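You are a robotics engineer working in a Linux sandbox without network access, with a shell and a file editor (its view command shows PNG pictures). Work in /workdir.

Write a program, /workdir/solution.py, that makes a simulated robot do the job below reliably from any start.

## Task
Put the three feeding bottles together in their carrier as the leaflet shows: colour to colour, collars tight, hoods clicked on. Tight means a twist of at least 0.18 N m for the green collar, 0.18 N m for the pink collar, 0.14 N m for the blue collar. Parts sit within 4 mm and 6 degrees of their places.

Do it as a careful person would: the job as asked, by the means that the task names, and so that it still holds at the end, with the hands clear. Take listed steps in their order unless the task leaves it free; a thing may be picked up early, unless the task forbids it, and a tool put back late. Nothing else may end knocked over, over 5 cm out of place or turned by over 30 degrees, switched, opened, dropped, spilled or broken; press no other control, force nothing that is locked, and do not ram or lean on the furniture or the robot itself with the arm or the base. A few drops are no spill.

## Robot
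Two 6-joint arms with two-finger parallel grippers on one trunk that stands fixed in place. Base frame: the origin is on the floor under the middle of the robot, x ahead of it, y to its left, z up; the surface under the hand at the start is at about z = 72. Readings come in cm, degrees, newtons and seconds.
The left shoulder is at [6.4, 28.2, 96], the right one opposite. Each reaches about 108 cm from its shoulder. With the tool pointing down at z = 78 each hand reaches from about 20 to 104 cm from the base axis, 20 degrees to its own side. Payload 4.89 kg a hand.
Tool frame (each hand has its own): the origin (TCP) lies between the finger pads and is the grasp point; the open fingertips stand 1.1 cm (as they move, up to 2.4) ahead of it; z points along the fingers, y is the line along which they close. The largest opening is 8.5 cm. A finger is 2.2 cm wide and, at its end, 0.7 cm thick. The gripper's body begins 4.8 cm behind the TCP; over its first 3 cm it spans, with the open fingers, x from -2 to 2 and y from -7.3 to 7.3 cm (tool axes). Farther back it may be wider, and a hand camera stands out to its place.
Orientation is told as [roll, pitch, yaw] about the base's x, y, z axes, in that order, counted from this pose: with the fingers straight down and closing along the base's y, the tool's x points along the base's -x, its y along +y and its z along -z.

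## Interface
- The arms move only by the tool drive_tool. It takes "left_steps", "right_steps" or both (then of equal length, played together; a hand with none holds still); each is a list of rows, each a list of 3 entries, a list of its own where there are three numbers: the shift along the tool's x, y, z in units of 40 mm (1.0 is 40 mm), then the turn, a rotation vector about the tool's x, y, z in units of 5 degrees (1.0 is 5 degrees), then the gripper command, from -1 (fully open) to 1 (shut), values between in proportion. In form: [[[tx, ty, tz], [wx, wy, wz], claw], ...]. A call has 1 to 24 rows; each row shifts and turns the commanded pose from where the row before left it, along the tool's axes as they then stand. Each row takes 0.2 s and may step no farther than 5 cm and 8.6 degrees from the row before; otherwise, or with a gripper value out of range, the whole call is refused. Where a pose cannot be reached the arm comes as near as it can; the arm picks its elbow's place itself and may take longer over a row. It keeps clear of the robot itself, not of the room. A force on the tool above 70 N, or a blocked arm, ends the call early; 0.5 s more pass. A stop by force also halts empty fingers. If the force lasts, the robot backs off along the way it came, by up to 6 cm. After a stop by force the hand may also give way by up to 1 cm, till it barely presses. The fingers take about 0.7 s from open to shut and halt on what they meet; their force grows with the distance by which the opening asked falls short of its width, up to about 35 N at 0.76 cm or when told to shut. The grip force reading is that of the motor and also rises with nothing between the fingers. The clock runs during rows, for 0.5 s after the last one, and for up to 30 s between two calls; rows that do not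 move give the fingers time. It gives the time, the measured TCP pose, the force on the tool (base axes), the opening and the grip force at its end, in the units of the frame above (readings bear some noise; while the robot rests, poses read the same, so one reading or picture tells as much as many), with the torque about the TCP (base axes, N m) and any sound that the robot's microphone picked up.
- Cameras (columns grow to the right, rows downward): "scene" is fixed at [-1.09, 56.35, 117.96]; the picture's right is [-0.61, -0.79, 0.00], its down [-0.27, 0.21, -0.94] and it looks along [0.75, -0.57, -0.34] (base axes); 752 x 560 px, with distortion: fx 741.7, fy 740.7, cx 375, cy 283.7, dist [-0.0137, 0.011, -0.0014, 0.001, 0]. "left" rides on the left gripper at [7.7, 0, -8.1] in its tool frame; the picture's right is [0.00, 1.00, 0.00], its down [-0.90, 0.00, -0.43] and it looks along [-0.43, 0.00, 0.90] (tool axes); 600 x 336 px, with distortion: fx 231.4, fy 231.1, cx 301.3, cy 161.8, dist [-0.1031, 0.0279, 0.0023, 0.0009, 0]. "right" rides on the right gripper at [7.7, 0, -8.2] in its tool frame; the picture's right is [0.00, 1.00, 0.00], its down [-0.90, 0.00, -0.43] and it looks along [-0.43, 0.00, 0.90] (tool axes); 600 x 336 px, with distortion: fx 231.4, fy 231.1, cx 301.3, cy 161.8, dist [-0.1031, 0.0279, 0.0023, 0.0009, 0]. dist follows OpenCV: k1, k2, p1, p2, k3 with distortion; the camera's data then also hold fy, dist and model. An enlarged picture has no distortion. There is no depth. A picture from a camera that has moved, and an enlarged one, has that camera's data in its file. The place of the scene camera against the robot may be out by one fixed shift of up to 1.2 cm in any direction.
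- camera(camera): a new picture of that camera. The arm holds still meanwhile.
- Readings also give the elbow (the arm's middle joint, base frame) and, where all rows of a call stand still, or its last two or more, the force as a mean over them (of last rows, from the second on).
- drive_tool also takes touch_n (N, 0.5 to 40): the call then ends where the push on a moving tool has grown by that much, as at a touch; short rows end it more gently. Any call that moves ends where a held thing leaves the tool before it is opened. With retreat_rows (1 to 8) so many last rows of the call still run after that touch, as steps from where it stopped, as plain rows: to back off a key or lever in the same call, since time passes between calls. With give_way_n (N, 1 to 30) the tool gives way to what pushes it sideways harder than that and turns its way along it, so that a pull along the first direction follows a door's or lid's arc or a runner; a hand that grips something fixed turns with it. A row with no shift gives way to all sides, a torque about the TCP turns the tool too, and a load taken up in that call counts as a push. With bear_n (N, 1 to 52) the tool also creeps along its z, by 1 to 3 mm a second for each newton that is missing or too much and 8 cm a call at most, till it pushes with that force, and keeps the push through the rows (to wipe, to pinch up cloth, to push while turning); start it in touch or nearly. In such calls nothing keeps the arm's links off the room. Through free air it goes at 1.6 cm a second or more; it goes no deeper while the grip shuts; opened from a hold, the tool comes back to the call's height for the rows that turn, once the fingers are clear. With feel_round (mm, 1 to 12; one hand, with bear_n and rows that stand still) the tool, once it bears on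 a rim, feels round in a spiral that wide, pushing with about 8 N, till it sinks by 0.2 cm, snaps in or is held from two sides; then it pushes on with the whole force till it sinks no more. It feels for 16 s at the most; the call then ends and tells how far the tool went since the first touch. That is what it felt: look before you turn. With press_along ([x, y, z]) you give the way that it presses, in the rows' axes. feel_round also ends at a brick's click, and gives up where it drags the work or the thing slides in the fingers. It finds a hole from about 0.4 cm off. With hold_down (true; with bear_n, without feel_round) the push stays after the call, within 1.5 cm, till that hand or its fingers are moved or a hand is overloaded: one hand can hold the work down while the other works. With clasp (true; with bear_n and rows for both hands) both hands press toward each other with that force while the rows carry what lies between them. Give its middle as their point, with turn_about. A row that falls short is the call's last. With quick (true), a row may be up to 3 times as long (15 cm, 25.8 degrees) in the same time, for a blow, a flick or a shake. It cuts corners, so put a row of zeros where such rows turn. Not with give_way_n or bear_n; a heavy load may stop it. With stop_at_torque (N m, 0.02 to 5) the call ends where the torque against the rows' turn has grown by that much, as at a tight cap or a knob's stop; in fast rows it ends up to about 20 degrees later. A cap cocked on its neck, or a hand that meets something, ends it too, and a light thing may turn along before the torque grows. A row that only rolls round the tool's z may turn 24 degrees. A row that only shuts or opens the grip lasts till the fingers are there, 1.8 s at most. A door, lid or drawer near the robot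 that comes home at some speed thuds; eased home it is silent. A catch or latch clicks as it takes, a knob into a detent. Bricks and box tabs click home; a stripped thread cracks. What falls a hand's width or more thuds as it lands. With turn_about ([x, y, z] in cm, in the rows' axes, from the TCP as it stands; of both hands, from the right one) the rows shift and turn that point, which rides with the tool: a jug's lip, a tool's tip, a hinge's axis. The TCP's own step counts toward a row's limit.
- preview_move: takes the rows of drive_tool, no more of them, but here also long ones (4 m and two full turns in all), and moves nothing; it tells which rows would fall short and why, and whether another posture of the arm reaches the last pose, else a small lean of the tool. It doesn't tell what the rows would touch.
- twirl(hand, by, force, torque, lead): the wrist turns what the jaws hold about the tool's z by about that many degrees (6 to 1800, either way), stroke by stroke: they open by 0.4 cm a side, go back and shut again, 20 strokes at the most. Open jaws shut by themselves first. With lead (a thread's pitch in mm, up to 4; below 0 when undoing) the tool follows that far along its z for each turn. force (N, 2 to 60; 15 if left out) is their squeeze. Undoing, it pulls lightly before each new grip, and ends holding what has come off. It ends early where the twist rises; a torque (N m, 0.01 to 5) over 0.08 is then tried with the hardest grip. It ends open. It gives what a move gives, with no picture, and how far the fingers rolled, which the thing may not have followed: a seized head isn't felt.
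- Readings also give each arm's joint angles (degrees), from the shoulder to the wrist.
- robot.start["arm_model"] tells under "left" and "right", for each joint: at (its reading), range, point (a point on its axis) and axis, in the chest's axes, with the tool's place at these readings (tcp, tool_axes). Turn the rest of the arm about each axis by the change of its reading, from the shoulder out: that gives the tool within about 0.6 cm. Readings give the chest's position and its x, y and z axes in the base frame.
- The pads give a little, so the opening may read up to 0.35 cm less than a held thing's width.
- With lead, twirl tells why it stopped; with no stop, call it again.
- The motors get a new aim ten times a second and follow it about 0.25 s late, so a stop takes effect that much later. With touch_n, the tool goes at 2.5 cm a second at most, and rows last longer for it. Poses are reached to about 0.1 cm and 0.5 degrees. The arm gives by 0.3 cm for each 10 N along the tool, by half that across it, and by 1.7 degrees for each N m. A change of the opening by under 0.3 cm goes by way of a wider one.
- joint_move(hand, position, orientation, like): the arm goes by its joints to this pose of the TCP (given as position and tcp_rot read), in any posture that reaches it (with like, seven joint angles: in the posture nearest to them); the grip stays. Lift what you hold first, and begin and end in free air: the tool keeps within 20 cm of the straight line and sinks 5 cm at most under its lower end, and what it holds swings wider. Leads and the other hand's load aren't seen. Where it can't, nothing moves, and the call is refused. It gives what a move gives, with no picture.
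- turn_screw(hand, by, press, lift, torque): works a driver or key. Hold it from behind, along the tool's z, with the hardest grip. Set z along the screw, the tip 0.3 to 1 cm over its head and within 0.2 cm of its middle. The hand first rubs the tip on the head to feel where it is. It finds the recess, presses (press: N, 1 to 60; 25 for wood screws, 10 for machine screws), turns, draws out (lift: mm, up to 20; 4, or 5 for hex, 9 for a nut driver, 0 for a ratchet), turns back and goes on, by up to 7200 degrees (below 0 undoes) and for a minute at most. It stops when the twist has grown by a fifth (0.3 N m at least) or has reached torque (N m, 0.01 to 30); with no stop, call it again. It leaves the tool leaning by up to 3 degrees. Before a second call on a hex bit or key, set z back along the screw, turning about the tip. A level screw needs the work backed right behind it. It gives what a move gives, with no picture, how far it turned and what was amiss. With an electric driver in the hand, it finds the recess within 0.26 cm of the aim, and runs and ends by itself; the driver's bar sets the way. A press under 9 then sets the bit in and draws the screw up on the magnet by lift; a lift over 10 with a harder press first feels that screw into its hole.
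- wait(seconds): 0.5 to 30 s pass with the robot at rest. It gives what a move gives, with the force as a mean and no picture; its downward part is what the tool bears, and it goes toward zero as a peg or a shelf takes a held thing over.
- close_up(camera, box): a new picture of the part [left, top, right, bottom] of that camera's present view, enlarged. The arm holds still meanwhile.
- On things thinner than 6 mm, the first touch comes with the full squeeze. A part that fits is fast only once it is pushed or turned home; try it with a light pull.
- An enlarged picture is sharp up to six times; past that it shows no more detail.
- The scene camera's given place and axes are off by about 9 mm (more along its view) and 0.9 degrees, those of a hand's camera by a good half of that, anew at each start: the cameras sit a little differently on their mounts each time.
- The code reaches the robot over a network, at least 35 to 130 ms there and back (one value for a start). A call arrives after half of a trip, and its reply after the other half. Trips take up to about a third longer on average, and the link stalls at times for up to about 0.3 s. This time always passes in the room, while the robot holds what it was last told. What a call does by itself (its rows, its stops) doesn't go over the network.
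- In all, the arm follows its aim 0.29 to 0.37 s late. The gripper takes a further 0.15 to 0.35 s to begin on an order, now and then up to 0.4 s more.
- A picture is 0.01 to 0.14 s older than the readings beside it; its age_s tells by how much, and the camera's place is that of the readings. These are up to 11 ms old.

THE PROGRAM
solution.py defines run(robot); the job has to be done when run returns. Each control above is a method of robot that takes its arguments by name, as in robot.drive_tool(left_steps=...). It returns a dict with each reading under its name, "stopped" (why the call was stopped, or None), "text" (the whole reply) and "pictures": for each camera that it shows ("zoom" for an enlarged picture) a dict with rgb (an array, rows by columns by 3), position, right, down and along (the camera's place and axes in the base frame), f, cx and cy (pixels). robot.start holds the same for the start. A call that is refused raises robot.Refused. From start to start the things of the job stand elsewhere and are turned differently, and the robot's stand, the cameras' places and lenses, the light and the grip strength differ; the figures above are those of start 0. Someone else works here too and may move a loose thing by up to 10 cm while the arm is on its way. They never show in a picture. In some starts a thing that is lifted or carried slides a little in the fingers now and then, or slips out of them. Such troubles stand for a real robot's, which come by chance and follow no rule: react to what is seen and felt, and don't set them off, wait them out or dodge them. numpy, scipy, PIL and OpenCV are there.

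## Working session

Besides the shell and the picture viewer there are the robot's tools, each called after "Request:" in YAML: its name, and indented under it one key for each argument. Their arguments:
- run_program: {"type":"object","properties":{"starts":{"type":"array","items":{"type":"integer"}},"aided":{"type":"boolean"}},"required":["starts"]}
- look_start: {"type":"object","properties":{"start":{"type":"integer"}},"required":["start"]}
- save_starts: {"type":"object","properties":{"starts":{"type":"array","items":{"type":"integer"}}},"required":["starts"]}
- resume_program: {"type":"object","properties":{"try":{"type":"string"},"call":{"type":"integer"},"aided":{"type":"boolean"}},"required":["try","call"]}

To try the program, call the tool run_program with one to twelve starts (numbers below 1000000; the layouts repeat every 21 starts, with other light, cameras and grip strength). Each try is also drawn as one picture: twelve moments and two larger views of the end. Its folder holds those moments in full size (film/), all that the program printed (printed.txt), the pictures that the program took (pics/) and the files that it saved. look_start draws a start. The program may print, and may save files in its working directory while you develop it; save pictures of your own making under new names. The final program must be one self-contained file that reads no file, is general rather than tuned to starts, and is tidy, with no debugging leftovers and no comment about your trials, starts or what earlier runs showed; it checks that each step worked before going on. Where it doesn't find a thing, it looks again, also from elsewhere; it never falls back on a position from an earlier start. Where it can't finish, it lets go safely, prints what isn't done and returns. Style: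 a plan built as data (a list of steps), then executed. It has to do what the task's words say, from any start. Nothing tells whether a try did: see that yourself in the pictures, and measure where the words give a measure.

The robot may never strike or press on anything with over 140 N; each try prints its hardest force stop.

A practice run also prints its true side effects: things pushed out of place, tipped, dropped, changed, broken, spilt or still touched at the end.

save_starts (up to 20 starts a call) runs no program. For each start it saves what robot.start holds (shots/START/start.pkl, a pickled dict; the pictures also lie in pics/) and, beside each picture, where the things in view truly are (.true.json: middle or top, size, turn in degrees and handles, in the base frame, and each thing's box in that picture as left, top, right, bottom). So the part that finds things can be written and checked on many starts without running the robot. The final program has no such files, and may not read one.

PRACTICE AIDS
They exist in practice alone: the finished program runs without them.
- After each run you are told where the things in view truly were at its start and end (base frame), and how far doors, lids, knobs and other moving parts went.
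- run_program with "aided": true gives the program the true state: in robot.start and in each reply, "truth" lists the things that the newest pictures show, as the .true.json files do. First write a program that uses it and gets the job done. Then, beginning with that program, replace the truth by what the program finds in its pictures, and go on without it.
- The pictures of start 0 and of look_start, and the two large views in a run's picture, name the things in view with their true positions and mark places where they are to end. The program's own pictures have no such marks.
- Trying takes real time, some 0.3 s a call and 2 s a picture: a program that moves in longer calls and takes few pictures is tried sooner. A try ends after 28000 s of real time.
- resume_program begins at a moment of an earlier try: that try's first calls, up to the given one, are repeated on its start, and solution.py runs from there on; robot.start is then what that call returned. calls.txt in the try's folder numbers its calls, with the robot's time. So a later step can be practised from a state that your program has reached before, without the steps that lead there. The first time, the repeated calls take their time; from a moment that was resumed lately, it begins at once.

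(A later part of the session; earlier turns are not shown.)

```bash
cd /workdir && cat src/h_plan*
```

```text
# ---------------------------------------------------------------- planning how to hold things

AMPLE, HOVER = 1.5, 6.0


@dataclass(frozen=True)
class Grip:
    """A way to hold a part: its width there and the band of its height that the pads take. Held so,
    it may have to be let go as much as drop over its seat."""
    width: float
    low: float
    high: float
    cost: float = 0.0
    drop: float = 0.0

    @property
    def wide(self):
        return self.width + 1.4

    @property
    def tight(self):
        return max(self.width - 1.3, 0.0)

    def pose(self, part, side, lean):
        """The tool pose that closes along side and leans by that many degrees from the part's axis."""
        side = unit(side - part.axis * (part.axis @ side))
        pointing = turn(side, lean) @ -part.axis
        axes = np.array([np.cross(side, pointing), side, pointing]).T
        up = part.axis @ axes
        inward = np.array([np.copysign(1, up[0]), 0, -1])
        inset = inward * np.minimum(1.1, (self.high - self.low) / 4 / (np.abs(up) + 1e-6))
        lowest_corner = np.array([-1.1 * inward[0], 0, fingertip(self.width)])
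        return Pose(part.at(self.low + inset @ up) - axes @ (lowest_corner + inset), axes)

    def agrees(self, gap):
        return -0.55 < gap - self.width < 0.3


GRIPS = {"bottle": [Grip(5.2, 5.5, 8.5), Grip(5.2, 4.0, 8.5, cost=0.1)],
         "tube": [Grip(1.7, 7.95, 8.7), Grip(3.6, 6.9, 8.4, cost=0.3, drop=0.8)],
         "teat": [Grip(2.5, 0.45, 1.3), Grip(1.15, 2.6, 4.0, cost=0.6)],
         "collar": [Grip(5.04, 0.25, 1.2)],
         "hood": [Grip(5.06, 0.5, 2.4)]}


@dataclass
class Grasp:
    """A grip on a part where it is now."""
    arm: Arm
    part: Part
    grip: Grip
    side: np.ndarray
    lean: float

    @property
    def pose(self):
        return self.grip.pose(self.part, self.side, self.lean)

    @property
    def depth(self):
        """How far the tool has to back for the fingertips to clear the part."""
        return depth(self.pose.relative(self.part))

    def cost(self, world):
        pose, lifted = self.pose, self.pose.shifted(3 * UP)
        return crowding(world, self.arm, [(pose, self.grip.width), (lifted, self.grip.width, pose.relative(self.part))] + [
            (pose.backed(back), self.grip.wide) for back in np.linspace(0, self.depth + HOVER, 5)], self.part)


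def depth(load):
    return fingertip(2 * load.solid.radius) - load.surface()[:, 2].min() + 1.0


def crowding(world, arm, stands, work):
    """A cost for how near the arm comes to things and to its joints' ends in these (pose, gap[, load])
    stands; infinite where it would touch. It may touch the part that it works on, and come close to
    what is above or below that."""
    spare = min(posture(arm.name, stand[0]).spare for stand in stands)
    if spare < 4:
        return np.inf
    cost = max(1 - spare / 25, 0) ** 2
    for thing, distance in world.distances(np.concatenate([hull(arm.name, *stand) for stand in stands])).items():
        if thing is not work:
            margin = 0.35 if thing.kind in GROUND or apart(thing.middle[:2], work.middle[:2]) < 1 else AMPLE
            cost += 2 * max(1 - distance / margin, 0) ** 3 if distance > 0.08 else np.inf
    return cost


def cheapest(options, further_cost):
    """The least total cost among the (cost, option) pairs, and its option or None."""
    least, best = np.inf, None
    for cost, option in sorted(options, key=lambda each: each[0]):
        if cost >= least:
            break
        cost += further_cost(option)
        if cost < least:
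            least, best = cost, option
    return least, best


@cache
def nominal_load(kind, grip, lean):
    """The part in the tool frame, or None if the gripper would press on it with more than the pads."""
    part = Part(kind, "grey", np.zeros(3))
    load = grip.pose(part, heading(0), lean).relative(part)
    pads, body = (np.concatenate(pieces) for pieces in np.split(np.array(gripper(round(grip.width, 1)), object), [4]))
    free = [(load.distance(spheres[:, :3]) - spheres[:, 3]).min() for spheres in (pads, body)]
    return load if free[0] > -0.15 and free[1] > 0.15 else None


def seating(tool, load, seat):
    """The pose next to tool that puts the load on the seat."""
    axes = turn_onto(tool.axes @ load.axis, seat.axis) @ tool.axes
    return Pose(seat.foot - axes @ load.foot, axes)


def plan_seating(world, arm, grip, load, seat):
    """The cost and the tool pose of the best way to put the load on the seat."""
    def cost(pose):
        pose = pose.shifted(grip.drop * UP)
        return crowding(world, arm, [(pose.shifted(rise * UP), grip.width) for rise in (0, 4, 9, 14)]
                        + [(pose.backed(back), grip.wide) for back in (0, 3, 6, 10)], seat)

    first = seating(Pose(seat.foot, TOOL_DOWN), load, seat)
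    poses = [first.turned(turn(UP, degrees), seat.foot) for degrees in range(0, 360, 15)]
    return cheapest([(abs(posture(arm.name, pose).roll) / 900, pose) for pose in poses], cost)


def plan_grasp(rig, parts, seat):
    """The best grasp on one of the parts with which it can be put on the seat, or None."""
    @cache
    def seating_cost(arm, grip, lean):
        return plan_seating(rig.world, arm, grip, nominal_load(seat.kind, grip, lean), seat)[0]

    def cost(grasp):
        placing = seating_cost(grasp.arm, grasp.grip, grasp.lean)
        return placing + grasp.cost(rig.world) if placing < np.inf else placing

    options = []
    for part, grip, lean, spin in product(parts, GRIPS[seat.kind], range(-80, 81, 10), range(0, 360, 15)):
        side = turn(part.axis, spin) @ unit(np.cross(part.axis, UP) if part.tilt > 5 else heading(90))
        steepness = angle_between(turn(side, lean) @ part.axis, UP)
        if steepness < 65 and nominal_load(seat.kind, grip, lean):
            for arm in rig.arms:
                far = apart(part.middle, PARKED[arm.name].at) / 100
                options.append((grip.cost + abs(lean) / 40 + (steepness / 45) ** 2 + far, Grasp(arm, part, grip, side, lean)))
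    return cheapest(options, cost)[1]


def plan_lookout(rig, arm, above, base):
    """A pose beside above from which the arm's camera sees base past the load."""
    def hidden(pose):
        view = View(arm.lens, arm.mount, pose, [placed(pose, piece) for piece in gripper(round(arm.gap, 1))[:4] + skin(arm.load)])
        free = rig.room(arm, [pose, pose.shifted(10 * UP)]) > 1.0
        return 1 - view.shows(base.outline(view.eye)[0]).mean() if free else np.inf

    shifts = [distance * heading(degrees) + rise * UP for distance, degrees, rise in product((3, 6, 9), range(0, 360, 45), (0, 4))]
    return cheapest([(np.linalg.norm(shift) / 40, above.shifted(shift)) for shift in shifts], hidden)[1] or above


def plan_watch(rig, arm, poses, target):
    """A pose from which the other arm's camera sees the target from the side, along the line on which
    this arm's fingers close, while this arm goes through the poses."""
    watcher, side = rig.other(arm), poses[0].axes[:, 1]
    worker = np.concatenate([hull(arm.name, pose, arm.grip.wide) for pose in poses])
    points = target + np.arange(-3, 4)[:, None] * UP
    beside = [part for part in rig.world.things() if isinstance(part, Part) and apart(part.middle[:2], target[:2]) > 3]

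    def cost(pose):
        spheres = watcher.hull(pose)
        if posture(watcher.name, pose).spare < 8 or min(rig.world.room(spheres), distance_between(spheres, worker)) < ROOMY:
            return np.inf
        try:
            rig.route(watcher, pose)
        except Trouble:
            return np.inf
        return np.any([part.hides(points, pose.place(CAMERA.at)) for part in beside], axis=0).mean()

    options = []
    for yaw, rise, distance in product(range(0, 360, 15), (15, 25, 40), (26, 33)):
        eye = target + distance * (np.sin(np.radians(rise)) * UP - np.cos(np.radians(rise)) * heading(yaw))
        askew = 1 - abs(heading(yaw) @ side)
        options.append((2 * askew + rise / 100 + distance / 60 + apart(eye, watcher.aim.at) / 150, camera_pose(eye, target, yaw)))
    return cheapest(options, cost)[1]


HOLD, TWIST = Grip(5.2, 4.6, 8.5), Grip(5.04, 0.0, 1.2)


def plan_tightening(rig, bottle, collar):
    """A grasp that holds the bottle from the side, and the grasps on the collar at the two ends of the
    longest stroke beside it; or None."""
    world, yaws = rig.world, np.arange(0, 360, 10)

    @cache
    def twisting(arm):
        """The arm's hull at each yaw at which it is free of the things."""
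        poses = [TWIST.pose(collar, heading(yaw), 0) for yaw in yaws]
        stands = [[(pose, TWIST.width), (pose, TWIST.wide), (pose.backed(4), TWIST.wide)] for pose in poses]
        return [hull(arm.name, *stand[1]) if crowding(world, arm, stand, collar) < 2 else None for stand in stands]

    def stroke(hold):
        """The first yaw, and the angle, of the longest clockwise stroke."""
        holder = hull(hold.arm.name, hold.pose, HOLD.width)
        free = [each is not None and distance_between(each, holder) > 0.5 for each in twisting(rig.other(hold.arm))]
        lengths = [np.argmin([free[i - k] for k in range(8)] + [False]) - 1 for i in range(len(yaws))]
        rolls = [abs(posture(rig.other(hold.arm).name, TWIST.pose(collar, heading(yaw), 0)).roll) for yaw in yaws]
        first = np.argmax(np.array(lengths) - np.array(rolls) / 400)
        return yaws[first], 10 * lengths[first]

    def cost(hold):
        stands = [(hold.pose.backed(back), HOLD.wide - 0.3) for back in np.linspace(0, hold.depth + 2, 4)]
        crowded = crowding(world, hold.arm, stands, bottle)
        angle = stroke(hold)[1] if crowded < np.inf else 0
        return crowded + (70 - angle) / 20 if angle >= 20 else np.inf

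    options = [(abs(abs(lean) - 65) / 50, Grasp(arm, bottle, HOLD, heading(yaw), lean))
               for arm, yaw, lean in product(rig.arms, range(0, 360, 15), (-50, -58, -66, -74, -82, 66, 74, 82, 90))]
    hold = cheapest(options, cost)[1]
    if hold is None:
        return None
    yaw, angle = stroke(hold)
    return hold, Grasp(rig.other(hold.arm), collar, TWIST, heading(yaw), 0), angle
```

```bash
cd /workdir && cat src/i_job* src/j_run*
```

```text
# ---------------------------------------------------------------- the job

@dataclass(frozen=True)
class Seat:
    """Where a kind of part goes: what it is centred on, how high its foot ends over the cup's floor, how far
    over that it first meets anything, and the push in newtons that takes it home."""
    on: str
    height: float
    entry: float
    push: float


SEATS = {"bottle": Seat("cup", 0.0, 3.2, 8), "tube": Seat("bottle", 3.7, 1.0, 5), "teat": Seat("tube", 11.45, 0.9, 6),
         "collar": Seat("bottle", 10.7, 1.1, 8), "hood": Seat("collar", 11.3, 0.9, 25)}
OWN_COLOURS = {"tube": "white", "teat": "amber"}
TIGHT = {"green": 0.18, "pink": 0.18, "blue": 0.14}
TWIST_MARGIN, PITCH = 0.15, 0.3

# Places for the cameras as (eye, target, yaw). They are given from the middle cup and for the left hand.
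OVER_TABLE = [((-22, 40, 38), (-8, 36, 0), 0), ((3, 42, 36), (0, 36, 0), 0), ((3, 14, 38), (-2, 14, 0), 0), ((-22, 12, 38), (-8, 14, 0), 0)]
NEAR_CARRIER = [((-3, 12, 25), (-3, 0, 0), -90), ((-22, 0, 24), (-2, 0, 0), 0), ((-4, 0, 26), (-3, 0, 0), 0), ((-6, -9, 25), (-2, 0, 0), 70)]
ELSEWHERE = [(0, 0, 0), (8, -9, -4), (-5, 9, -2), (4, 16, 2)]


class Changed(Trouble):
    """The things are not where they were last seen."""


def colour_of(kind, place):
    return OWN_COLOURS.get(kind, place)


class Job:
    """The steps of the job. Each checks its own result and raises Trouble if that is not as it should be."""

    def __init__(self, robot):
        self.world = World()
        self.rig = Rig(robot, self.world)
        self.tight, self.surveyed, self.just_surveyed = set(), False, False

    # ------------------------------------------------------------ looking

    def tour(self, arm, places, offset=(0, 0, 0)):
        """Takes the camera to each of the places in turn."""
        mirror = np.array([1, SIDE[arm.name], 1])
        for eye, target, yaw in places:
            origin = self.world.carrier.pose.at
            self.rig.view_from(arm, origin + np.add(eye, offset) * mirror, origin + target * mirror, yaw * mirror[1])
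            yield

    def set_up(self):
        """Finds the carrier, calibrates the cameras on it and finds everything else."""
        world, rig = self.world, self.rig
        world.fixed = [block("unknown", (25, -80, world.table), (115, 80, 99))]
        for (x, y), arm in product(((52, 4), (66, -6), (40, 20), (75, 25)), rig.arms):
            eye = np.array([x, y * SIDE[arm.name], 115.0])
            rig.view_from(arm, eye, eye + [12, 0, -42], 0)
            world.carrier = find_carrier([rig.look(arm)], world.table)
            if world.carrier:
                break
        else:
            raise Trouble("the carrier is not to be seen")
        behind = world.carrier.pose.at[0] + 18
        world.fixed = [block("unknown", (20, -70, world.table), (100, 70, 83)), block("unknown", (behind, -70, world.table), (behind + 20, 70, 98.5))]
        views, zooms = [], []
        for arm in rig.arms:
            for i, _ in enumerate(self.tour(arm, OVER_TABLE + NEAR_CARRIER)):
                views.append(rig.look(arm))
                zooms += [rig.look(arm, (dot.foot + 2 * cup.middle) / 3, 5)
                          for dot, cup in zip(world.carrier.dots, world.carrier.cups.values()) if i > 1]
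        mounts = [arm.mount for arm in rig.arms]
        carrier, score = fit_carrier(world.carrier, zooms, (2, 1.2, 0.7, 0.4, 0.25, 0.2), mounts=mounts, table=world.table)
        if score < 0.35:
            raise Trouble("the cameras could not be calibrated on the carrier")
        for view in views:
            view.update()
        world.carrier, world.table = carrier, carrier.pose.at[2] - Carrier.RISE
        world.board = find_board(views, carrier)
        world.fixed = [world.board, *find_pegs(views, world.board), find_leaflet(views, carrier)]
        self.find_parts([view for view in views if view.eye[2] > world.table + 32])

    def missing(self):
        """The kinds and colours of the parts that are neither in their places, nor held, nor known to lie about."""
        wanted = Counter((kind, colour_of(kind, place)) for kind, place in product(SEATS, COLOURS))
        known = [*self.world.loose, *self.world.mounted.values(), *(arm.load for arm in self.rig.arms if arm.load)]
        return list((wanted - Counter((part.kind, part.colour) for part in known)).elements())

    def find_parts(self, views):
        world = self.world
        world.loose = []
        world.loose = detect(self.missing(), views, world, world.board.pose.at[:2] - [26, 62], world.board.pose.at[:2] + [34, 62])
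        self.surveyed = not self.missing()

    def survey(self):
        """Finds the carrier and the loose parts anew, looking from elsewhere while any is missing."""
        world = self.world
        for offset in ELSEWHERE:
            views = [self.rig.look(arm) for arm in self.rig.arms for _ in self.tour(arm, OVER_TABLE, offset)]
            old, mounted = world.carrier, list(world.mounted.values())
            new, score = fit_carrier(old, views, (1.5, 0.8, 0.4), mounted)
            if score < 0.35:
                new = fit_carrier(find_carrier(views, world.table) or old, views, (1.5, 0.8, 0.4))[0]
            world.carrier = new
            world.mounted = {key: new.pose.carried(old.pose.relative(part)) for key, part in world.mounted.items()}
            self.find_parts(views)
            if self.surveyed:
                break
        self.surveyed = self.just_surveyed = True

    def check_around(self, arm, point, radius):
        """Makes sure that no loose part near the point has been moved."""
        near = [part for part in self.world.loose if apart(part.middle[:2], point[:2]) < radius]
        if near and not self.just_surveyed:
            view = self.rig.look(arm)
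            for part in near:
                others = [thing for thing in self.world.things() if isinstance(thing, Part) and thing is not part]
                if Edges(part, view, 0.5, others).share > 0.7 and filled(part, [view], others) < 0.2:
                    raise Changed(f"the {part.name} has been moved")

    def sight_loose(self, part, views):
        """Measures a loose part afresh."""
        seen = fit_loose(part, views, self.world, self.world.things(), (1.0, 0.5, 0.25), lean=6)
        if seen.score < 0.15:
            raise Changed(f"the {part.name} is not where it was")
        self.world.loose[self.world.loose.index(part)] = seen
        return seen

    def sight_standing(self, part, views):
        """Measures afresh where a cup, or a part in its place, stands."""
        seen = fit(part, views, (0.8, 0.4, 0.2), self.world.things(), 0, lambda _: [(UP, _.foot, part.foot[2], 0.002)])
        if seen.score < 0.25 or apart(seen.foot, part.foot) > 0.6 and not self.just_surveyed:
            raise Changed(f"the {part.name} in the carrier is not where it was")
        return seen

    def sight_load(self, arm):
        """Measures, with both cameras, how the part sits between the fingers. Tells by how much that has changed."""
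        side = arm.pose.axes[:, 1]
        guess = replace(arm.pose.carried(arm.load), pinch=side * np.sqrt(max(1 - arm.gap / arm.grip.width, 0)))
        views = [self.rig.look(each, guess.middle, guess.size + 1, at_load=True) for each in self.rig.arms]

        def centred(part):
            return [(side, part.at(height), side @ arm.pose.at, 0.01) for height in (arm.grip.low, arm.grip.high)]

        seen = max((fit(guess, views, reaches, self.world.things(), lean, centred)
                    for reaches, lean in (((0.5, 0.3, 0.15), 4), ((2.0, 1.0, 0.5, 0.3, 0.15), 15))), key=lambda part: part.score)
        if seen.score < 0.25:
            raise Trouble(f"the {guess.name} cannot be made out between the fingers")
        arm.load = arm.pose.relative(replace(seen, pinch=arm.load.pinch))
        return max(apart(seen.at(height), guess.at(height)) for height in (0, seen.solid.height))

    # ------------------------------------------------------------ handling

    def reach(self, grasp, sight):
        """Brings the open fingers round a part, which sight(part, views) measures on the way."""
        rig, arm, views = self.rig, grasp.arm, []
        for _ in range(2):
            views.append(rig.look(arm, grasp.part.middle, grasp.part.size + 1))
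            before, grasp = grasp, replace(grasp, part=sight(grasp.part, views))
            if apart(grasp.pose.at, before.pose.at) > 0.7 or grasp.cost(self.world) == np.inf:
                raise Trouble(f"the {grasp.part.name} needs another grasp")
            arm.aim = arm.pose
            if rig.shift(arm, grasp.pose.backed(grasp.depth), rest=2):
                raise Changed(f"the {arm.name} hand met something")
        arm.way_out = grasp.depth
        if rig.shift(arm, grasp.pose, step=0.5, touch_n=6):
            raise Changed(f"the fingers met something at the {grasp.part.name}")
        rig.settle(arm, grasp.pose, 0.08)
        return grasp

    def let_go(self, arm):
        """Opens the fingers and draws them back."""
        self.rig.drive(arm, [arm.grip.wide])
        arm.load = None
        self.rig.shift(arm, arm.aim.backed(arm.way_out), step=1.0, rest=2)
        arm.way_out = 0.0

    def take(self, parts, seat):
        """Picks up the one of the parts that is easiest to put on the seat. Tells which arm has it."""
        rig = self.rig
        grasp = plan_grasp(rig, parts, seat)
        if grasp is None:
            raise Changed(f"there is no way to take the {seat.name}")
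        arm = grasp.arm
        arm.grip = grasp.grip
        rig.travel(arm, grasp.pose.backed(grasp.depth + HOVER), grasp.grip.wide)
        self.check_around(arm, grasp.part.middle, 20)
        grasp = self.reach(grasp, self.sight_loose)
        self.just_surveyed = False
        rig.drive(arm, [grasp.grip.tight])
        if not grasp.grip.agrees(arm.gap):
            raise Changed(f"the fingers missed the {seat.name}")
        self.world.loose.remove(grasp.part)
        arm.load = grasp.pose.relative(grasp.part)
        rig.shift(arm, arm.aim.shifted(3 * UP), step=0.8)
        arm.way_out = 0.0
        return arm

    def lower(self, arm, goal, seat, rule):
        """Lowers the load from over the seat until it bears. Tells how far it is then from being home."""
        rig = self.rig
        rig.shift(arm, goal.shifted((rule.entry + arm.grip.drop + 0.6) * UP), step=0.5, touch_n=5)
        if not rig.reply["stopped"]:
            rig.settle(arm, goal.shifted((rule.entry + arm.grip.drop + 0.6) * UP))
            rig.shift(arm, goal.shifted(-(0.4 + rule.push / 25) * UP), step=0.2, touch_n=rule.push)
        if not arm.holds():
            raise Changed(f"the {seat.name} has left the fingers")
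        return arm.pose.carried(arm.load).foot[2] - seat.foot[2]

    def insert(self, arm, kind, place):
        """Puts the load into its place. Gives the seat."""
        world, rig, rule = self.world, self.rig, SEATS[kind]
        seat = self.seat(kind, place)
        top = max(part.at(part.solid.height)[2] for part in world.stack(place))
        over = (top + 1.0 - seat.foot[2]) * UP
        goal = plan_seating(world, arm, arm.grip, arm.load, seat)[1]
        if goal is None:
            raise Trouble(f"the {seat.name} cannot be put in as it is held")
        base = world.stack(place)[(["cup", *SEATS]).index(rule.on)]
        rig.travel(arm, plan_lookout(rig, arm, goal.shifted(over + UP), base))
        views = [rig.look(arm, base.middle, base.size + 1)]
        rig.shift(arm, goal.shifted(over + UP))
        head = np.r_[seat.foot[:2], top + 1.5]
        watch = plan_watch(rig, arm, [goal, goal.shifted(over + UP), goal.backed(depth(arm.load) + 3)], head)
        if watch is None:
            raise Trouble(f"there is no place to watch the {seat.name} from")
        rig.travel(rig.other(arm), watch, OPEN, alone=False)
        views.append(rig.look(rig.other(arm), base.middle, base.size + 1))
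        seat.foot[:2] = self.sight_standing(base, views).foot[:2]
        for _ in range(3):
            change = self.sight_load(arm)
            goal = seating(goal, arm.load, seat)
            rig.shift(arm, goal.shifted(over))
            if change < 0.3:
                break
        rig.settle(arm, goal.shifted(over), 0.15)
        short = self.lower(arm, goal, seat, rule)
        if short > arm.grip.drop + 0.35 or kind == "hood" and "snap" not in rig.heard:
            rig.shift(arm, goal.shifted(over), step=1.0)
            raise Trouble(f"the {seat.name} stopped {short:.1f} cm short of its place")
        arm.way_out = depth(arm.load) + 3
        self.let_go(arm)
        return seat

    def seat(self, kind, place):
        return Part(kind, colour_of(kind, place), self.world.carrier.cups[place].foot + SEATS[kind].height * UP)

    def inspect(self, seat):
        """Measures, with both cameras, a part that should be on its seat."""
        views = [self.rig.look(arm, seat.middle, seat.size + 1) for arm in self.rig.arms]
        return fit(seat, views, (1.0, 0.5, 0.25), [thing for thing in self.world.things() if thing is not seat], lean=5)

    # ------------------------------------------------------------ the steps

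    def put(self, kind, place):
        world, seat = self.world, self.seat(kind, place)
        arm = next((arm for arm in self.rig.arms if arm.load), None)
        arm = arm or self.take([part for part in world.loose if part.name == seat.name], seat)
        seat = world.mounted[kind, place] = self.insert(arm, kind, place)
        seen = self.inspect(seat)
        if seen.score < 0.2 or apart(seen.middle, seat.middle) > 0.45 or seen.tilt > 7:
            del world.mounted[kind, place]
            raise Changed(f"the {seat.name} is not in its place")
        self.rig.park(self.rig.other(arm))

    def stroke(self, turner, start, angle, torque):
        """Turns the collar clockwise by the angle at most. Tells whether the torque was reached."""
        rig, axis = self.rig, start.at

        def turned(degrees):
            return start.turned(turn(UP, -degrees), axis).shifted(-degrees / 360 * PITCH * UP)

        if not TWIST.agrees(turner.gap):
            raise Changed("the fingers missed the collar")
        if not rig.drive(turner, [turned(degrees) for degrees in np.linspace(0, angle, angle // 6 + 1)[1:]], stop_at_torque=0.13):
            return False
        done = bearing(start.axes[:, 0] @ turn(UP, bearing(turner.pose.axes[:, 0])))
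        for degrees in np.arange(done, angle + 2, 2):
            rig.drive(turner, [turned(degrees)] * 4)
            if turner.moment[2] >= torque:
                return True
        return False

    def tighten(self, _, place):
        world, rig = self.world, self.rig
        plan = plan_tightening(rig, world.mounted["bottle", place], world.mounted["collar", place])
        if plan is None:
            raise Changed(f"there is no way to hold the {place} bottle")
        hold, twist, angle = plan
        holder, turner = hold.arm, twist.arm
        holder.grip, turner.grip = HOLD, TWIST
        rig.travel(holder, hold.pose.backed(hold.depth + 2), HOLD.wide - 0.3)
        self.check_around(holder, hold.pose.backed(10).at, 25)
        hold = replace(hold, part=self.sight_standing(hold.part, [rig.look(holder, hold.part.middle, 7)]))
        rig.settle(holder, hold.pose.backed(hold.depth), 0.1)
        holder.way_out = hold.depth + 2
        if rig.shift(holder, hold.pose, step=0.5, touch_n=6):
            raise Changed(f"the fingers met something at the {place} bottle")
        rig.settle(holder, hold.pose)
        rig.drive(holder, [HOLD.tight])
        if not HOLD.agrees(holder.gap):
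            raise Changed(f"the fingers missed the {place} bottle")
        rig.travel(turner, twist.pose.backed(7), TWIST.wide, alone=False)
        start = replace(twist, part=self.sight_standing(twist.part, [rig.look(turner, twist.part.middle, 4)])).pose
        rig.settle(turner, start.backed(4), 0.1)
        turner.way_out = 10.0
        if rig.shift(turner, start, step=0.5, touch_n=6):
            raise Changed(f"the fingers met something at the {place} collar")
        rig.settle(turner, start)
        rig.drive(turner, [TWIST.tight])
        for _ in range(1200 // angle):
            if self.stroke(turner, start, angle, TIGHT[place] + TWIST_MARGIN):
                break
            rig.drive(turner, [TWIST.wide - 0.3, *glide(turner.name, turner.aim, start), start])
            rig.settle(turner, start, 0.15)
            rig.drive(turner, [TWIST.tight])
        else:
            raise Trouble(f"the {place} collar does not tighten")
        self.let_go(turner)
        self.let_go(holder)
        seat = replace(twist.part, foot=twist.part.foot - 0.6 * UP)
        seen = self.inspect(seat)
        world.mounted["collar", place] = seat
        self.tight.add(place)
        rig.park(holder)

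    def has(self, step):
        return step.place in self.tight if step.action is Job.tighten else (step.kind, step.place) in self.world.mounted

    def recover(self, trouble):
        """Gets the hands clear after a trouble, and notes what is no longer known."""
        for arm in sorted(self.rig.arms, key=lambda arm: -arm.pose.at[2]):
            if arm.load and not arm.holds():
                arm.load, self.surveyed = None, False
            if arm.way_out and not arm.load:
                self.let_go(arm)
        if isinstance(trouble, Changed):
            self.surveyed = False

    def clear_off(self):
        for arm in self.rig.arms:
            self.rig.park(arm)


# ---------------------------------------------------------------- the plan

@dataclass(frozen=True)
class Step:
    """stage is the step's number on the leaflet; within a stage the order is free."""
    stage: int
    action: callable
    kind: str
    place: str

    def __str__(self):
        return f"{self.action.__name__} the {self.kind} at the {self.place} mark"


PLAN = [Step(stage, action, kind, place)
        for stage, (action, kind) in enumerate([(Job.put, "bottle"), (Job.put, "tube"), (Job.put, "teat"), (Job.put, "collar"),
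                                                (Job.tighten, "collar"), (Job.put, "hood")])
        for place in COLOURS]
TRIES = 5


def execute(job, plan):
    """Works through the plan until it is done or a step keeps failing."""
    failures, step = Counter(), None
    while left := [step for step in plan if not job.has(step)]:
        if not any(arm.load for arm in job.rig.arms):
            step = min(left, key=lambda step: (step.stage, failures[step]))
        if failures[step] >= TRIES:
            return
        try:
            if job.world.board is None:
                job.set_up()
            if not job.surveyed:
                job.survey()
            step.action(job, step.kind, step.place)
        except Trouble as trouble:
            print(f"Trying to {step}: {trouble}.")
            failures[step] += 1
            job.recover(trouble)


def run(robot):
    job = Job(robot)
    execute(job, PLAN)
    job.clear_off()
    left = [str(step) for step in PLAN if not job.has(step)]
    print("Not done: " + "; ".join(left) if left else "All three bottles are put together.")
```

```bash
cd /workdir && cat dev/dbg.py dev/sim.py dev/st.py dev/lg.sh dev/mock.py; cat dev/lay.txt | head -30; ls runs shots dev/worlds
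```

```text
# ---- development logging
import pickle, time
RESUME=None
LOG=open('log.txt','w'); VIEWS=[]; TRUTH={}
def log(*a): print(*a,file=LOG,flush=True)
def r2(x): return np.round(x,2).tolist()
def terr(p):
    n=p.kind if p.kind in('teat','tube') else p.colour
    C=[t for t in TRUTH.get('now') or [] if n in t['name'] and t['name'].split()[-1]==p.kind]
    if not C: return ''
    t=min(C,key=lambda t:apart(np.array(t['centre']),p.middle))
    return f"ERR {r2(p.middle-t['centre'])} tilt {p.tilt:.1f}/{t['tilt']}"
class Spy:
    def __init__(s,r): s.r=r; s.start=r.start; s.n=0; s.t=0
    def __getattr__(s,k):
        f=getattr(s.r,k)
        if not callable(f): return f
        def g(**kw):
            t0=time.time(); r=f(**kw); WALL[k]+=time.time()-t0; s.n+=1; s.t=r.get('time',s.t)
            if k in('camera','close_up'): TRUTH['now']=(r.get('truth') or [])+(TRUTH['last'] if TRUTH.get('n')==s.n-1 else []); TRUTH['last']=r.get('truth') or []; TRUTH['n']=s.n; TRUTH['pic']=r['pictures'].get('zoom') or r['pictures'][kw['camera']]
            else:
                ex=[l[:110] for l in r['text'].split('\n') if not l.startswith(('left_','right_','chest','time')) and 'joints allow a turn' not in l and l.strip()]
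                h='left' if 'left_steps' in kw else 'right'; o={a:b for a,b in kw.items() if 'steps' not in a}
                if ex or VERB: log('    #',s.n,h,o,r[h+'_position'],'gap',r[h+'_finger_gap'],'F',r[h+'_ft_force'],'M',r[h+'_moment'],ex)
            return r
        return g
VERB=False; WALL=Counter(); SET=[]
def wrap(cls,name,show):
    f=getattr(cls,name)
    def g(*a,**k):
        r=f(*a,**k)
        m=show(r,*a[1:],**k)
        if m is not None: log(f'  {name} #{SPY.n} t{SPY.t:.0f}',m)
        return r
    g.__name__=name; setattr(cls,name,g)
_fit=fit; _look=Rig.look; LAST={}
def fit(part,views,*a,**k):
    r=_fit(part,views,*a,**k); LAST['fit']=r
    if len(views)<3: VIEWS.append(dict(n=SPY.n,who=__import__('sys')._getframe(1).f_code.co_name,guess=(part.kind,part.colour,part.foot,part.axis,0,part.pinch),got=(r.foot,r.axis,r.score),views=[v.rec for v in views],truth=TRUTH.get('now')))
    return r
def look(s,arm,*a,**k):
    v=_look(s,arm,*a,**k); pic=dict(TRUTH['pic']); pic['rgb']=cv2.imencode('.jpg',pic['rgb'],[1,97])[1]
    v.rec=dict(n=SPY.n,hand=arm.name,pic=pic,pose=(arm.pose.at,arm.pose.axes),gap=arm.gap,pieces=[p.astype(np.float32) for p in v.pieces],zoom=bool(a)); ALL.append(v.rec)
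    return v
Rig.look=look; ALL=[]
wrap(Job,'sight_loose',lambda r,p,v:f'{r.name} sc {r.score:.2f} d {r2(r.middle-p.middle)} {terr(r)}')
wrap(Job,'sight_standing',lambda r,p,v:f'{r.name} sc {r.score:.2f} d {r2(r.middle-p.middle)} {terr(r)}')
wrap(Job,'sight_load',lambda r,a:f"gap {a.gap} sc {LAST['fit'].score:.2f} change {r:.2f} {terr(a.pose.carried(a.load))}")
wrap(Job,'inspect',lambda r,s:f'{r.name} sc {r.score:.2f} d {r2(r.middle-s.middle)} {terr(r)}')
wrap(Job,'lower',lambda r,a,*_:f'short {r:.2f} F {r2(a.force)}')
wrap(Job,'reach',lambda r,*a:f'{r.arm.name} w{r.grip.width} lean {r.lean}')
wrap(Job,'stroke',lambda r,a,s,an,t:f'{r} {an} M {r2(a.moment)} F {r2(a.force)}' if r or VERB else None)
wrap(Job,'find_parts',lambda r,v:' '.join(f'{p.kind[:2]}{p.score:.2f}' for p in JOB.world.loose))
_recover=Job.recover
def recover(s,t): log(f'TROUBLE #{SPY.n}',t); _recover(s,t)
Job.recover=recover
_init=Job.__init__
def state(j): return dict(world=j.world,arms=[{k:v for k,v in a.__dict__.items() if k!='lens'} for a in j.rig.arms],job={k:v for k,v in j.__dict__.items() if k not in('world','rig')})
def plain(x,memo):
    if id(x) in memo: return memo[id(x)]
    if isinstance(x,dict): return {k:plain(v,memo) for k,v in x.items()}
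    if isinstance(x,(list,tuple)): return type(x)(plain(v,memo) for v in x)
    if type(x).__name__ in('World','Part','Pose','Slab','Dot','Carrier','Mount','Grip'): memo[id(x)]=o={'__c':type(x).__name__}; o['d']=plain(x.__dict__,memo); return o
    return x
def fancy(x,memo):
    if isinstance(x,dict) and '__c' in x:
        if id(x) not in memo: memo[id(x)]=o=object.__new__(globals()[x['__c']]); o.__dict__.update(fancy(x['d'],memo))
        return memo[id(x)]
    if isinstance(x,dict): return {k:fancy(v,memo) for k,v in x.items()}
    if isinstance(x,(list,tuple)): return type(x)(fancy(v,memo) for v in x)
    return x
STATES={}
def snap():
    STATES[SPY.n]=pickle.loads(pickle.dumps(plain(state(JOB),{})))
def before(name):
    f=getattr(Job,name)
    def g(*a,**k): snap(); log(f'>{name} #{SPY.n}',*[x for x in a[1:] if isinstance(x,str)]); return f(*a,**k)
    g.__name__=name; setattr(Job,name,g); return f,g
_m=dict(before(n) for n in('put','tighten','survey'))
PLAN=[replace(s,action=_m[s.action]) for s in PLAN]
_settle=Rig.settle
def settle(s,arm,goal,*a):
    e=apart(arm.pose.at,goal.at); n=SPY.n; _settle(s,arm,goal,*a); SET.append((__import__('sys')._getframe(1).f_code.co_name,a,round(e,2),round(apart(arm.pose.at,goal.at),2),SPY.n-n))
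Rig.settle=settle
def init(s,r):
    global JOB; JOB=s
    if RESUME:
        r.start=dict(r.start,pictures=pickle.load(open('/workdir/shots/0/start.pkl','rb'))['pictures'])
    _init(s,r)
    if RESUME:
        D=pickle.load(open(f'/workdir/runs/{RESUME[0]}/fits.pkl','rb')); S=fancy(D['states'][RESUME[1]],{}); SPY.n=RESUME[1]
        s.world.__dict__.update(S['world'].__dict__); s.__dict__.update(S['job'])
        for a,d,l in zip(s.rig.arms,S['arms'],D['lens']): a.__dict__.update(d); a.lens=l; a.read(r.start)
Job.__init__=init
_run=run
def run(robot):
    global SPY; SPY=Spy(robot); t=time.process_time()
    try: _run(SPY)
    finally:
        log('cpu',round(time.process_time()-t),'calls',SPY.n,'time',SPY.t)
        log('wall',{k:round(v) for k,v in WALL.items()})
        pickle.dump(dict(states=STATES,lens=[a.lens for a in JOB.rig.arms],settles=SET,fits=VIEWS,all=ALL,mounts={a.name:(a.mount.shift,a.mount.turn,a.mount.grey) for a in JOB.rig.arms}),open('fits.pkl','wb'))
# logic mock: sim.py [event=...] starts
import glob,pickle,sys,time,copy
for f in sorted(glob.glob('/workdir/src/*.py')): exec(compile(open(f).read(),f,'exec'))
sys.path.insert(0,'/workdir/dev'); from mock import Mock
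class Sim(Mock):
    def __init__(s,n,opt):
        Mock.__init__(s,n%20); D=pickle.load(open(f'/workdir/dev/worlds/{n}.pkl','rb')); s.opt=opt; s.rng=np.random.default_rng(int(opt.get('seed',0))+n)
        w=s.w=World(); w.carrier=Carrier(Pose(D['c'],np.eye(3)),COLOURS); w.board=Slab('board','slate',Pose(D['c']+[-6,0,-.6],np.eye(3)),np.array([30,74,1.]))
        s.pegs=[Part('peg','grey',w.board.pose.place([-9,y,0])) for y in(17,24.5,32)]; s.leaf=Slab('leaflet','paper',Pose(*D['leaf']),np.array([29.7,42,17.]))
        w.fixed=[w.board,s.leaf]+s.pegs; w.loose=[Part(*a) for a in D['parts']]; s.held={}; s.twist=Counter(); s.gap={h:8.5 for h in HANDS}; s.hits=Counter(); s.r.update(stopped=None,text=''); s.picks=0; s.seated=set()
    def rest(s,p,tilt=None,radius=8):
        for k in range(200):
            t=s.rng.choice(RESTS[p.kind]) if tilt is None else tilt; ax=turn(heading(s.rng.uniform(0,360)),t)@UP
            q=Part(p.kind,p.colour,np.r_[p.middle[:2]+s.rng.uniform(-1,1,2)*radius*(1+k/50),0]-ax*p.solid.height/2,ax); X=q.surface(); q.foot=q.foot+UP*((s.w.ground(X)-X[:,2]).max()); X=q.surface()
            if X[:,0].min()>s.w.board.pose.at[0]-19 and all(o is p or o.kind in GROUND or o.distance(X).min()>.5 for o in s.w.things()): break
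        p.foot,p.axis=q.foot,q.axis; print('   sim: put',p.name,'at',p.middle.round(1),'tilt',round(p.tilt))
    def drive_tool(s,**k):
        h='left' if 'left_steps' in k else 'right'; stop=None; text=''; s.calls+=1; assert 0<len(k[h+'_steps'])<=24
        for row in k[h+'_steps']:
            old=Pose(*s.P[h]); t=s.t; Mock.drive_tool(s,**{h+'_steps':[row]}); s.t=t+.2; s.calls-=1; P=Pose(*s.P[h]); ask=(1-row[2])*4.25
            if posture(h,P).spare<0: s.hits['joint']+=1
            if h in s.held:
                p,rel,wd=s.held[h]
                if ask>wd: del s.held[h]; s.drop(p)
                elif p in s.seated and ('stop_at_torque' in k or len(s.held)==2 and p.kind in('collar','bottle')):
                    if p.kind=='collar': s.twist[p]+=bearing(old.axes[:,0]@turn(UP,bearing(P.axes[:,0]))); s.r[h+'_moment']=[0,0,max(0,s.twist[p]-700)*.03]; stop=stop or('stop_at_torque' in k and s.twist[p]>704)
                else:
                    q=P.carried(rel); p.foot,p.axis=q.foot,q.axis; s.seated.discard(p)
                    floor=min([c.foot[2]+SEATS[p.kind].height for c in s.w.carrier.cups.values() if apart(c.foot[:2],p.foot[:2])<1] or [p.foot[2]+(s.w.ground(p.surface())-p.surface()[:,2]).max()])
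                    if 'touch_n' in k and p.foot[2]<floor:
                        d=UP*(floor-p.foot[2]); p.foot=p.foot+d; s.P[h]=(P.at+d,P.axes); s.r[h+'_position']=(P.at+d).tolist(); stop='touch'; text='heard: snap'*(p.kind=='hood')
                    elif P.at[2]>88 and s.rng.random()<float(s.opt.get('drop',0)):
                        del s.held[h]; s.rest(p,int(s.opt['tilt']) if 'tilt' in s.opt else None); stop='left'
            elif ask<s.gap[h]-.2:
                for p in s.w.loose:
                    rel=P.relative(p); X=rel.surface(.15); X=X[(abs(X[:,0])<1.1)&(X[:,2]<fingertip(ask+1.3)-.03)&(X[:,2]>-1.6)&(abs(X[:,1])<s.gap[h]/2+.1)]
                    if len(X) and np.ptp(X[:,1])>ask+.5: s.held[h]=(p,rel,np.ptp(X[:,1])-.05); break
            s.gap[h]=s.r[h+'_finger_gap']=max(ask,s.held[h][2]) if h in s.held else ask
            if h not in s.held: s.r[h+'_moment']=[0,0,0]
            H=hull(h,Pose(*s.P[h]),s.gap[h])
            for o,d in s.w.distances(H).items():
                if d<-.1 and not any(o is v[0] for v in s.held.values()): s.hits[o.kind]+=1
            o=HANDS[h=='left']
            if distance_between(H,hull(o,Pose(*s.P[o]),s.gap[o]))<0: s.hits['arms']+=1
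            if stop: break
        s.t+=.6; return dict(s.r,stopped=stop or None,text=text,time=s.t)
    def drop(s,p):
        if any(v[0] is p for v in s.held.values()): return
        for c in s.w.carrier.cups.values():
            if apart(c.foot[:2],p.foot[:2])<1: p.foot=c.foot+UP*(SEATS[p.kind].height-.6*(s.twist[p]>700)); p.axis=UP; s.seated.add(p)
    def camera(s,camera):
        if s.calls>40 and s.rng.random()<float(s.opt.get('move',0)):
            L=[p for p in s.w.loose if p not in s.seated and not any(v[0] is p for v in s.held.values())]
            if L: p=min(L,key=lambda p:apart(p.middle,s.P[camera][0])); s.rest(p,0 if p.tilt<45 else RESTS[p.kind][1],7)
        return Mock.camera(s,camera)
def fit(part,views,reaches,*a,**k):
    if part.kind in('cup','peg'): return replace(part,score=.5)
    t=min((p for p in S.w.loose if p.name==part.name),key=lambda p:apart(p.middle,part.middle))
    return replace(t,foot=t.foot.copy(),score=.5) if apart(t.middle,part.middle)<reaches[0]+.3 else replace(part,score=0.05)
def filled(part,views,others=()): return .8*(fit(part,views,[1.5]).score>.3)
def detect(wanted,views,world,*a):
    free=[p for p in S.w.loose if p not in S.seated and not any(v[0] is p for v in S.held.values())]; n=Counter(wanted); out=[]
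    for p in free:
        if n[p.kind,p.colour]: n[p.kind,p.colour]-=1; out.append(replace(p,foot=p.foot.copy(),score=.5))
    return out
find_carrier=lambda *a:S.w.carrier; fit_carrier=lambda *a,**k:(S.w.carrier,.5); find_board=lambda *a:S.w.board; find_pegs=lambda *a:S.pegs; find_leaflet=lambda *a:S.leaf
opt=dict(a.split('=') for a in sys.argv[1:] if '=' in a)
for n in [int(a) for a in sys.argv[1:] if '=' not in a]:
    S=Sim(n,opt); t=time.time(); run(S); print('==',n,'seated',len(S.seated),'calls',S.calls,'t',round(S.t),'hits',dict(S.hits),'cpu',round(time.time()-t),flush=True)
# load_state(run,n) -> Job with the state logged before call n
exec(open('/workdir/dev/vis.py').read())
sys.path.insert(0,'/workdir/dev'); from mock import Mock
_d=open('/workdir/dev/dbg.py').read(); exec(_d[_d.index('def fancy'):_d.index('STATES={}')])
@cache
def load_run(run): return pickle.load(open(glob.glob(f'/workdir/runs/{run}*/fits.pkl')[0],'rb'))
def load_state(run,n):
    D=load_run(run); n=max(k for k in D['states'] if k<=n); S=fancy(D['states'][n],{}); j=Job(Mock(0))
    j.world.__dict__.update(S['world'].__dict__); j.__dict__.update(S['job'])
    for a,d,l in zip(j.rig.arms,S['arms'],D['lens']): a.__dict__.update(d); a.lens=l
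    return j
def rec_view(j,r):
    p=dict(r['pic']); p['rgb']=cv2.imdecode(p['rgb'],1); return View(p,j.rig.arms[HANDS.index(r['hand'])].mount,Pose(*r['pose']),r['pieces'])
#!/bin/bash
# lg.sh run [from-call [to-call]] : compact log
f=$(ls /workdir/runs/$1*/log.txt | head -1)
sed -E "s/\['stopped in row ([0-9]+) \((left|right) hand\): the force on the tool changed.*/TOUCH/; s/sight_//; s/ t[0-9]+ / /; s/, / /g; s/^ +//" $f | awk -v a=${2:-0} -v b=${3:-99999} '{ if (match($0,/#[ ]?[0-9]+/)) n=substr($0,RSTART+1,RLENGTH-1)+0; if (n>=a && n<=b) print }' | cut -c1-200
import pickle,json,glob,numpy as np
from scipy.spatial.transform import Rotation as Rot
R0=np.diag([-1.,1,-1])
def all_truth(s):
    T={}
    for f in glob.glob(f'/workdir/shots/{s}/pics/*.true.json'):
        for t in json.load(open(f))['things']: T[(t['name'],tuple(t['centre']))]=t
    return list(T.values())
class Mock:
    def __init__(s,n):
        s.start=pickle.load(open(f'/workdir/shots/{n}/start.pkl','rb')); s.start['truth']=all_truth(n); s.r=dict(s.start); s.calls=0; s.t=0
        s.P={h:(np.array(s.r[h+'_position']),Rot.from_euler('xyz',s.r[h+'_tcp_rot'],degrees=True).as_matrix()@R0) for h in('left','right')}
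    def drive_tool(s,**k):
        s.calls+=1
        for h in('left','right'):
            rows=k.get(h+'_steps') or []
            assert len(rows)<=24
            for sh,tw,g in rows:
                assert np.linalg.norm(sh)*4<=5 and (np.linalg.norm(tw)*5<=8.6 or (abs(tw[2])*5<=24 and np.hypot(*tw[:2])<1e-6)) and -1<=g<=1
                p,R=s.P[h]; s.P[h]=(p+R@sh*4,R@Rot.from_rotvec(np.array(tw)*5,degrees=True).as_matrix()); s.r[h+'_finger_gap']=(1-g)*4.25; s.t+=0.2
            s.r[h+'_position']=s.P[h][0].tolist(); s.r[h+'_tcp_rot']=Rot.from_matrix(s.P[h][1]@R0).as_euler('xyz',degrees=True).tolist()
        s.t+=.6; s.r['time']=s.t; return dict(s.r)
    def camera(s,camera): return dict(pictures=s.start['pictures'])
    def close_up(s,camera,box):
        assert 0<=box[0]<box[2]<=600 and 0<=box[1]<box[3]<=336,box
        return dict(pictures={'zoom':s.start['pictures'][camera]})
== 0 16 [63.21, 30.32, 101.94] [64.38, -23.7, 104.13] [0.0, 0.0, 0.0] [ -1.09  56.35 117.96]
   green feeding  [82.6, 19.9, 78.6] [5.2, 5.2, 11.2] 83.0  [73.0, 84.2]
   pink feeding b [55.8, 9.8, 78.6] [5.2, 5.2, 11.2] -91.0  [73.0, 84.2]
   blue feeding b [54.2, 2.5, 78.6] [5.2, 5.2, 11.2] -173.0  [73.0, 84.2]
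   bottle carrier [73.9, -3.0, 74.9] [27.0, 10.3, 3.8] -90.0  [73.0, 76.8]
   green collar   [63.7, -1.7, 74.0] [5.1, 5.1, 2.0] -62.0  [73.0, 75.0]
   pink collar    [52.3, -33.3, 73.7] [5.1, 5.1, 2.0] -177.0 TILT 16 [72.0, 75.4]
   blue collar    [68.7, -25.0, 74.0] [5.1, 5.1, 2.0] 150.0  [73.0, 75.0]
   green hood     [79.7, -31.0, 75.5] [5.1, 5.1, 5.0] -24.0  [73.0, 78.0]
   pink hood      [59.8, -44.6, 74.5] [5.1, 5.1, 5.0] 59.0  [72.0, 77.0]
   blue hood      [77.2, -22.6, 75.5] [5.1, 5.1, 5.0] -29.0  [73.0, 78.0]
   teat           [66.7, 25.9, 75.0] [3.6, 3.6, 4.0] -141.0  [73.0, 77.0]
   teat           [50.3, -23.6, 74.0] [3.6, 3.6, 4.0] -12.0  [72.0, 76.0]
   teat           [54.8, 17.5, 75.0] [3.6, 3.6, 4.0] 16.0  [73.0, 77.0]
   vent tube      [52.2, 24.6, 76.3] [3.6, 3.6, 8.7] -26.0  [72.0, 80.7]
   vent tube      [77.4, 36.1, 76.3] [3.6, 3.6, 8.7] 42.0  [72.0, 80.7]
   vent tube      [73.9, 17.5, 74.2] [3.6, 3.6, 8.7] -30.0 TILT 79 [70.8, 77.5]
== 1 16 [58.15, 20.62, 106.03] [63.94, -35.35, 104.12] [0.0, 0.0, 0.0] [ 14.93  74.45 113.26]
   grey draining  [63.5, -3.0, 74.7] [74.0, 30.0, 5.5] -90.0  [72.0, 77.5]
   green feeding  [76.8, 22.3, 78.6] [5.2, 5.2, 11.2] -108.0  [73.0, 84.2]
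   pink feeding b [61.5, 37.1, 77.6] [5.2, 5.2, 11.2] 124.0  [72.0, 83.2]
   blue feeding b [65.4, 15.0, 78.6] [5.2, 5.2, 11.2] 76.0  [73.0, 84.2]
   green collar   [65.2, -43.0, 73.0] [5.1, 5.1, 2.0] 98.0  [72.0, 74.0]
   pink collar    [72.4, -21.3, 74.0] [5.1, 5.1, 2.0] -178.0  [73.0, 75.0]
   blue collar    [48.6, -5.0, 74.0] [5.1, 5.1, 2.0] -75.0  [73.0, 75.0]
   green hood     [75.5, -30.7, 75.5] [5.1, 5.1, 5.0] 57.0  [73.0, 78.0]
   pink hood      [72.4, -42.7, 75.0] [5.1, 5.1, 5.0] -88.0 TILT 12 [72.0, 78.0]
   blue hood      [57.1, -36.0, 75.5] [5.1, 5.1, 5.0] -21.0  [73.0, 78.0]
   teat           [70.0, 23.6, 75.0] [3.6, 3.6, 4.0] 88.0  [73.0, 77.0]
   teat           [46.4, 16.7, 74.5] [3.6, 3.6, 4.0] 133.0 TILT 17 [71.8, 77.2]
dev/worlds:
0.pkl
1.pkl
13.pkl
16.pkl
2.pkl
3.pkl
5.pkl
6.pkl
7.pkl
9.pkl

runs:
002_start0
003_start0
004_start0
005_start0
006_start0
007_start0
008_start0
009_start0
010_start0
010_start1
010_start2
010_start3
010_start4
010_start5
010_start6
010_start7
010_start8
010_start9
011_start0
011_start3
012_start0
013_start1
013_start13
013_start16
013_start2
013_start5
013_start6
013_start7
013_start9
014_start0
015_start0
016_start0
017_start0
018_start1
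018_start2
018_start3
018_start4
018_start5
018_start6
018_start7
018_start8
019_start0

shots:
0
1
10
11
12
13
14
15
16
17
18
19
2
3
4
5
6
7
8
9
```

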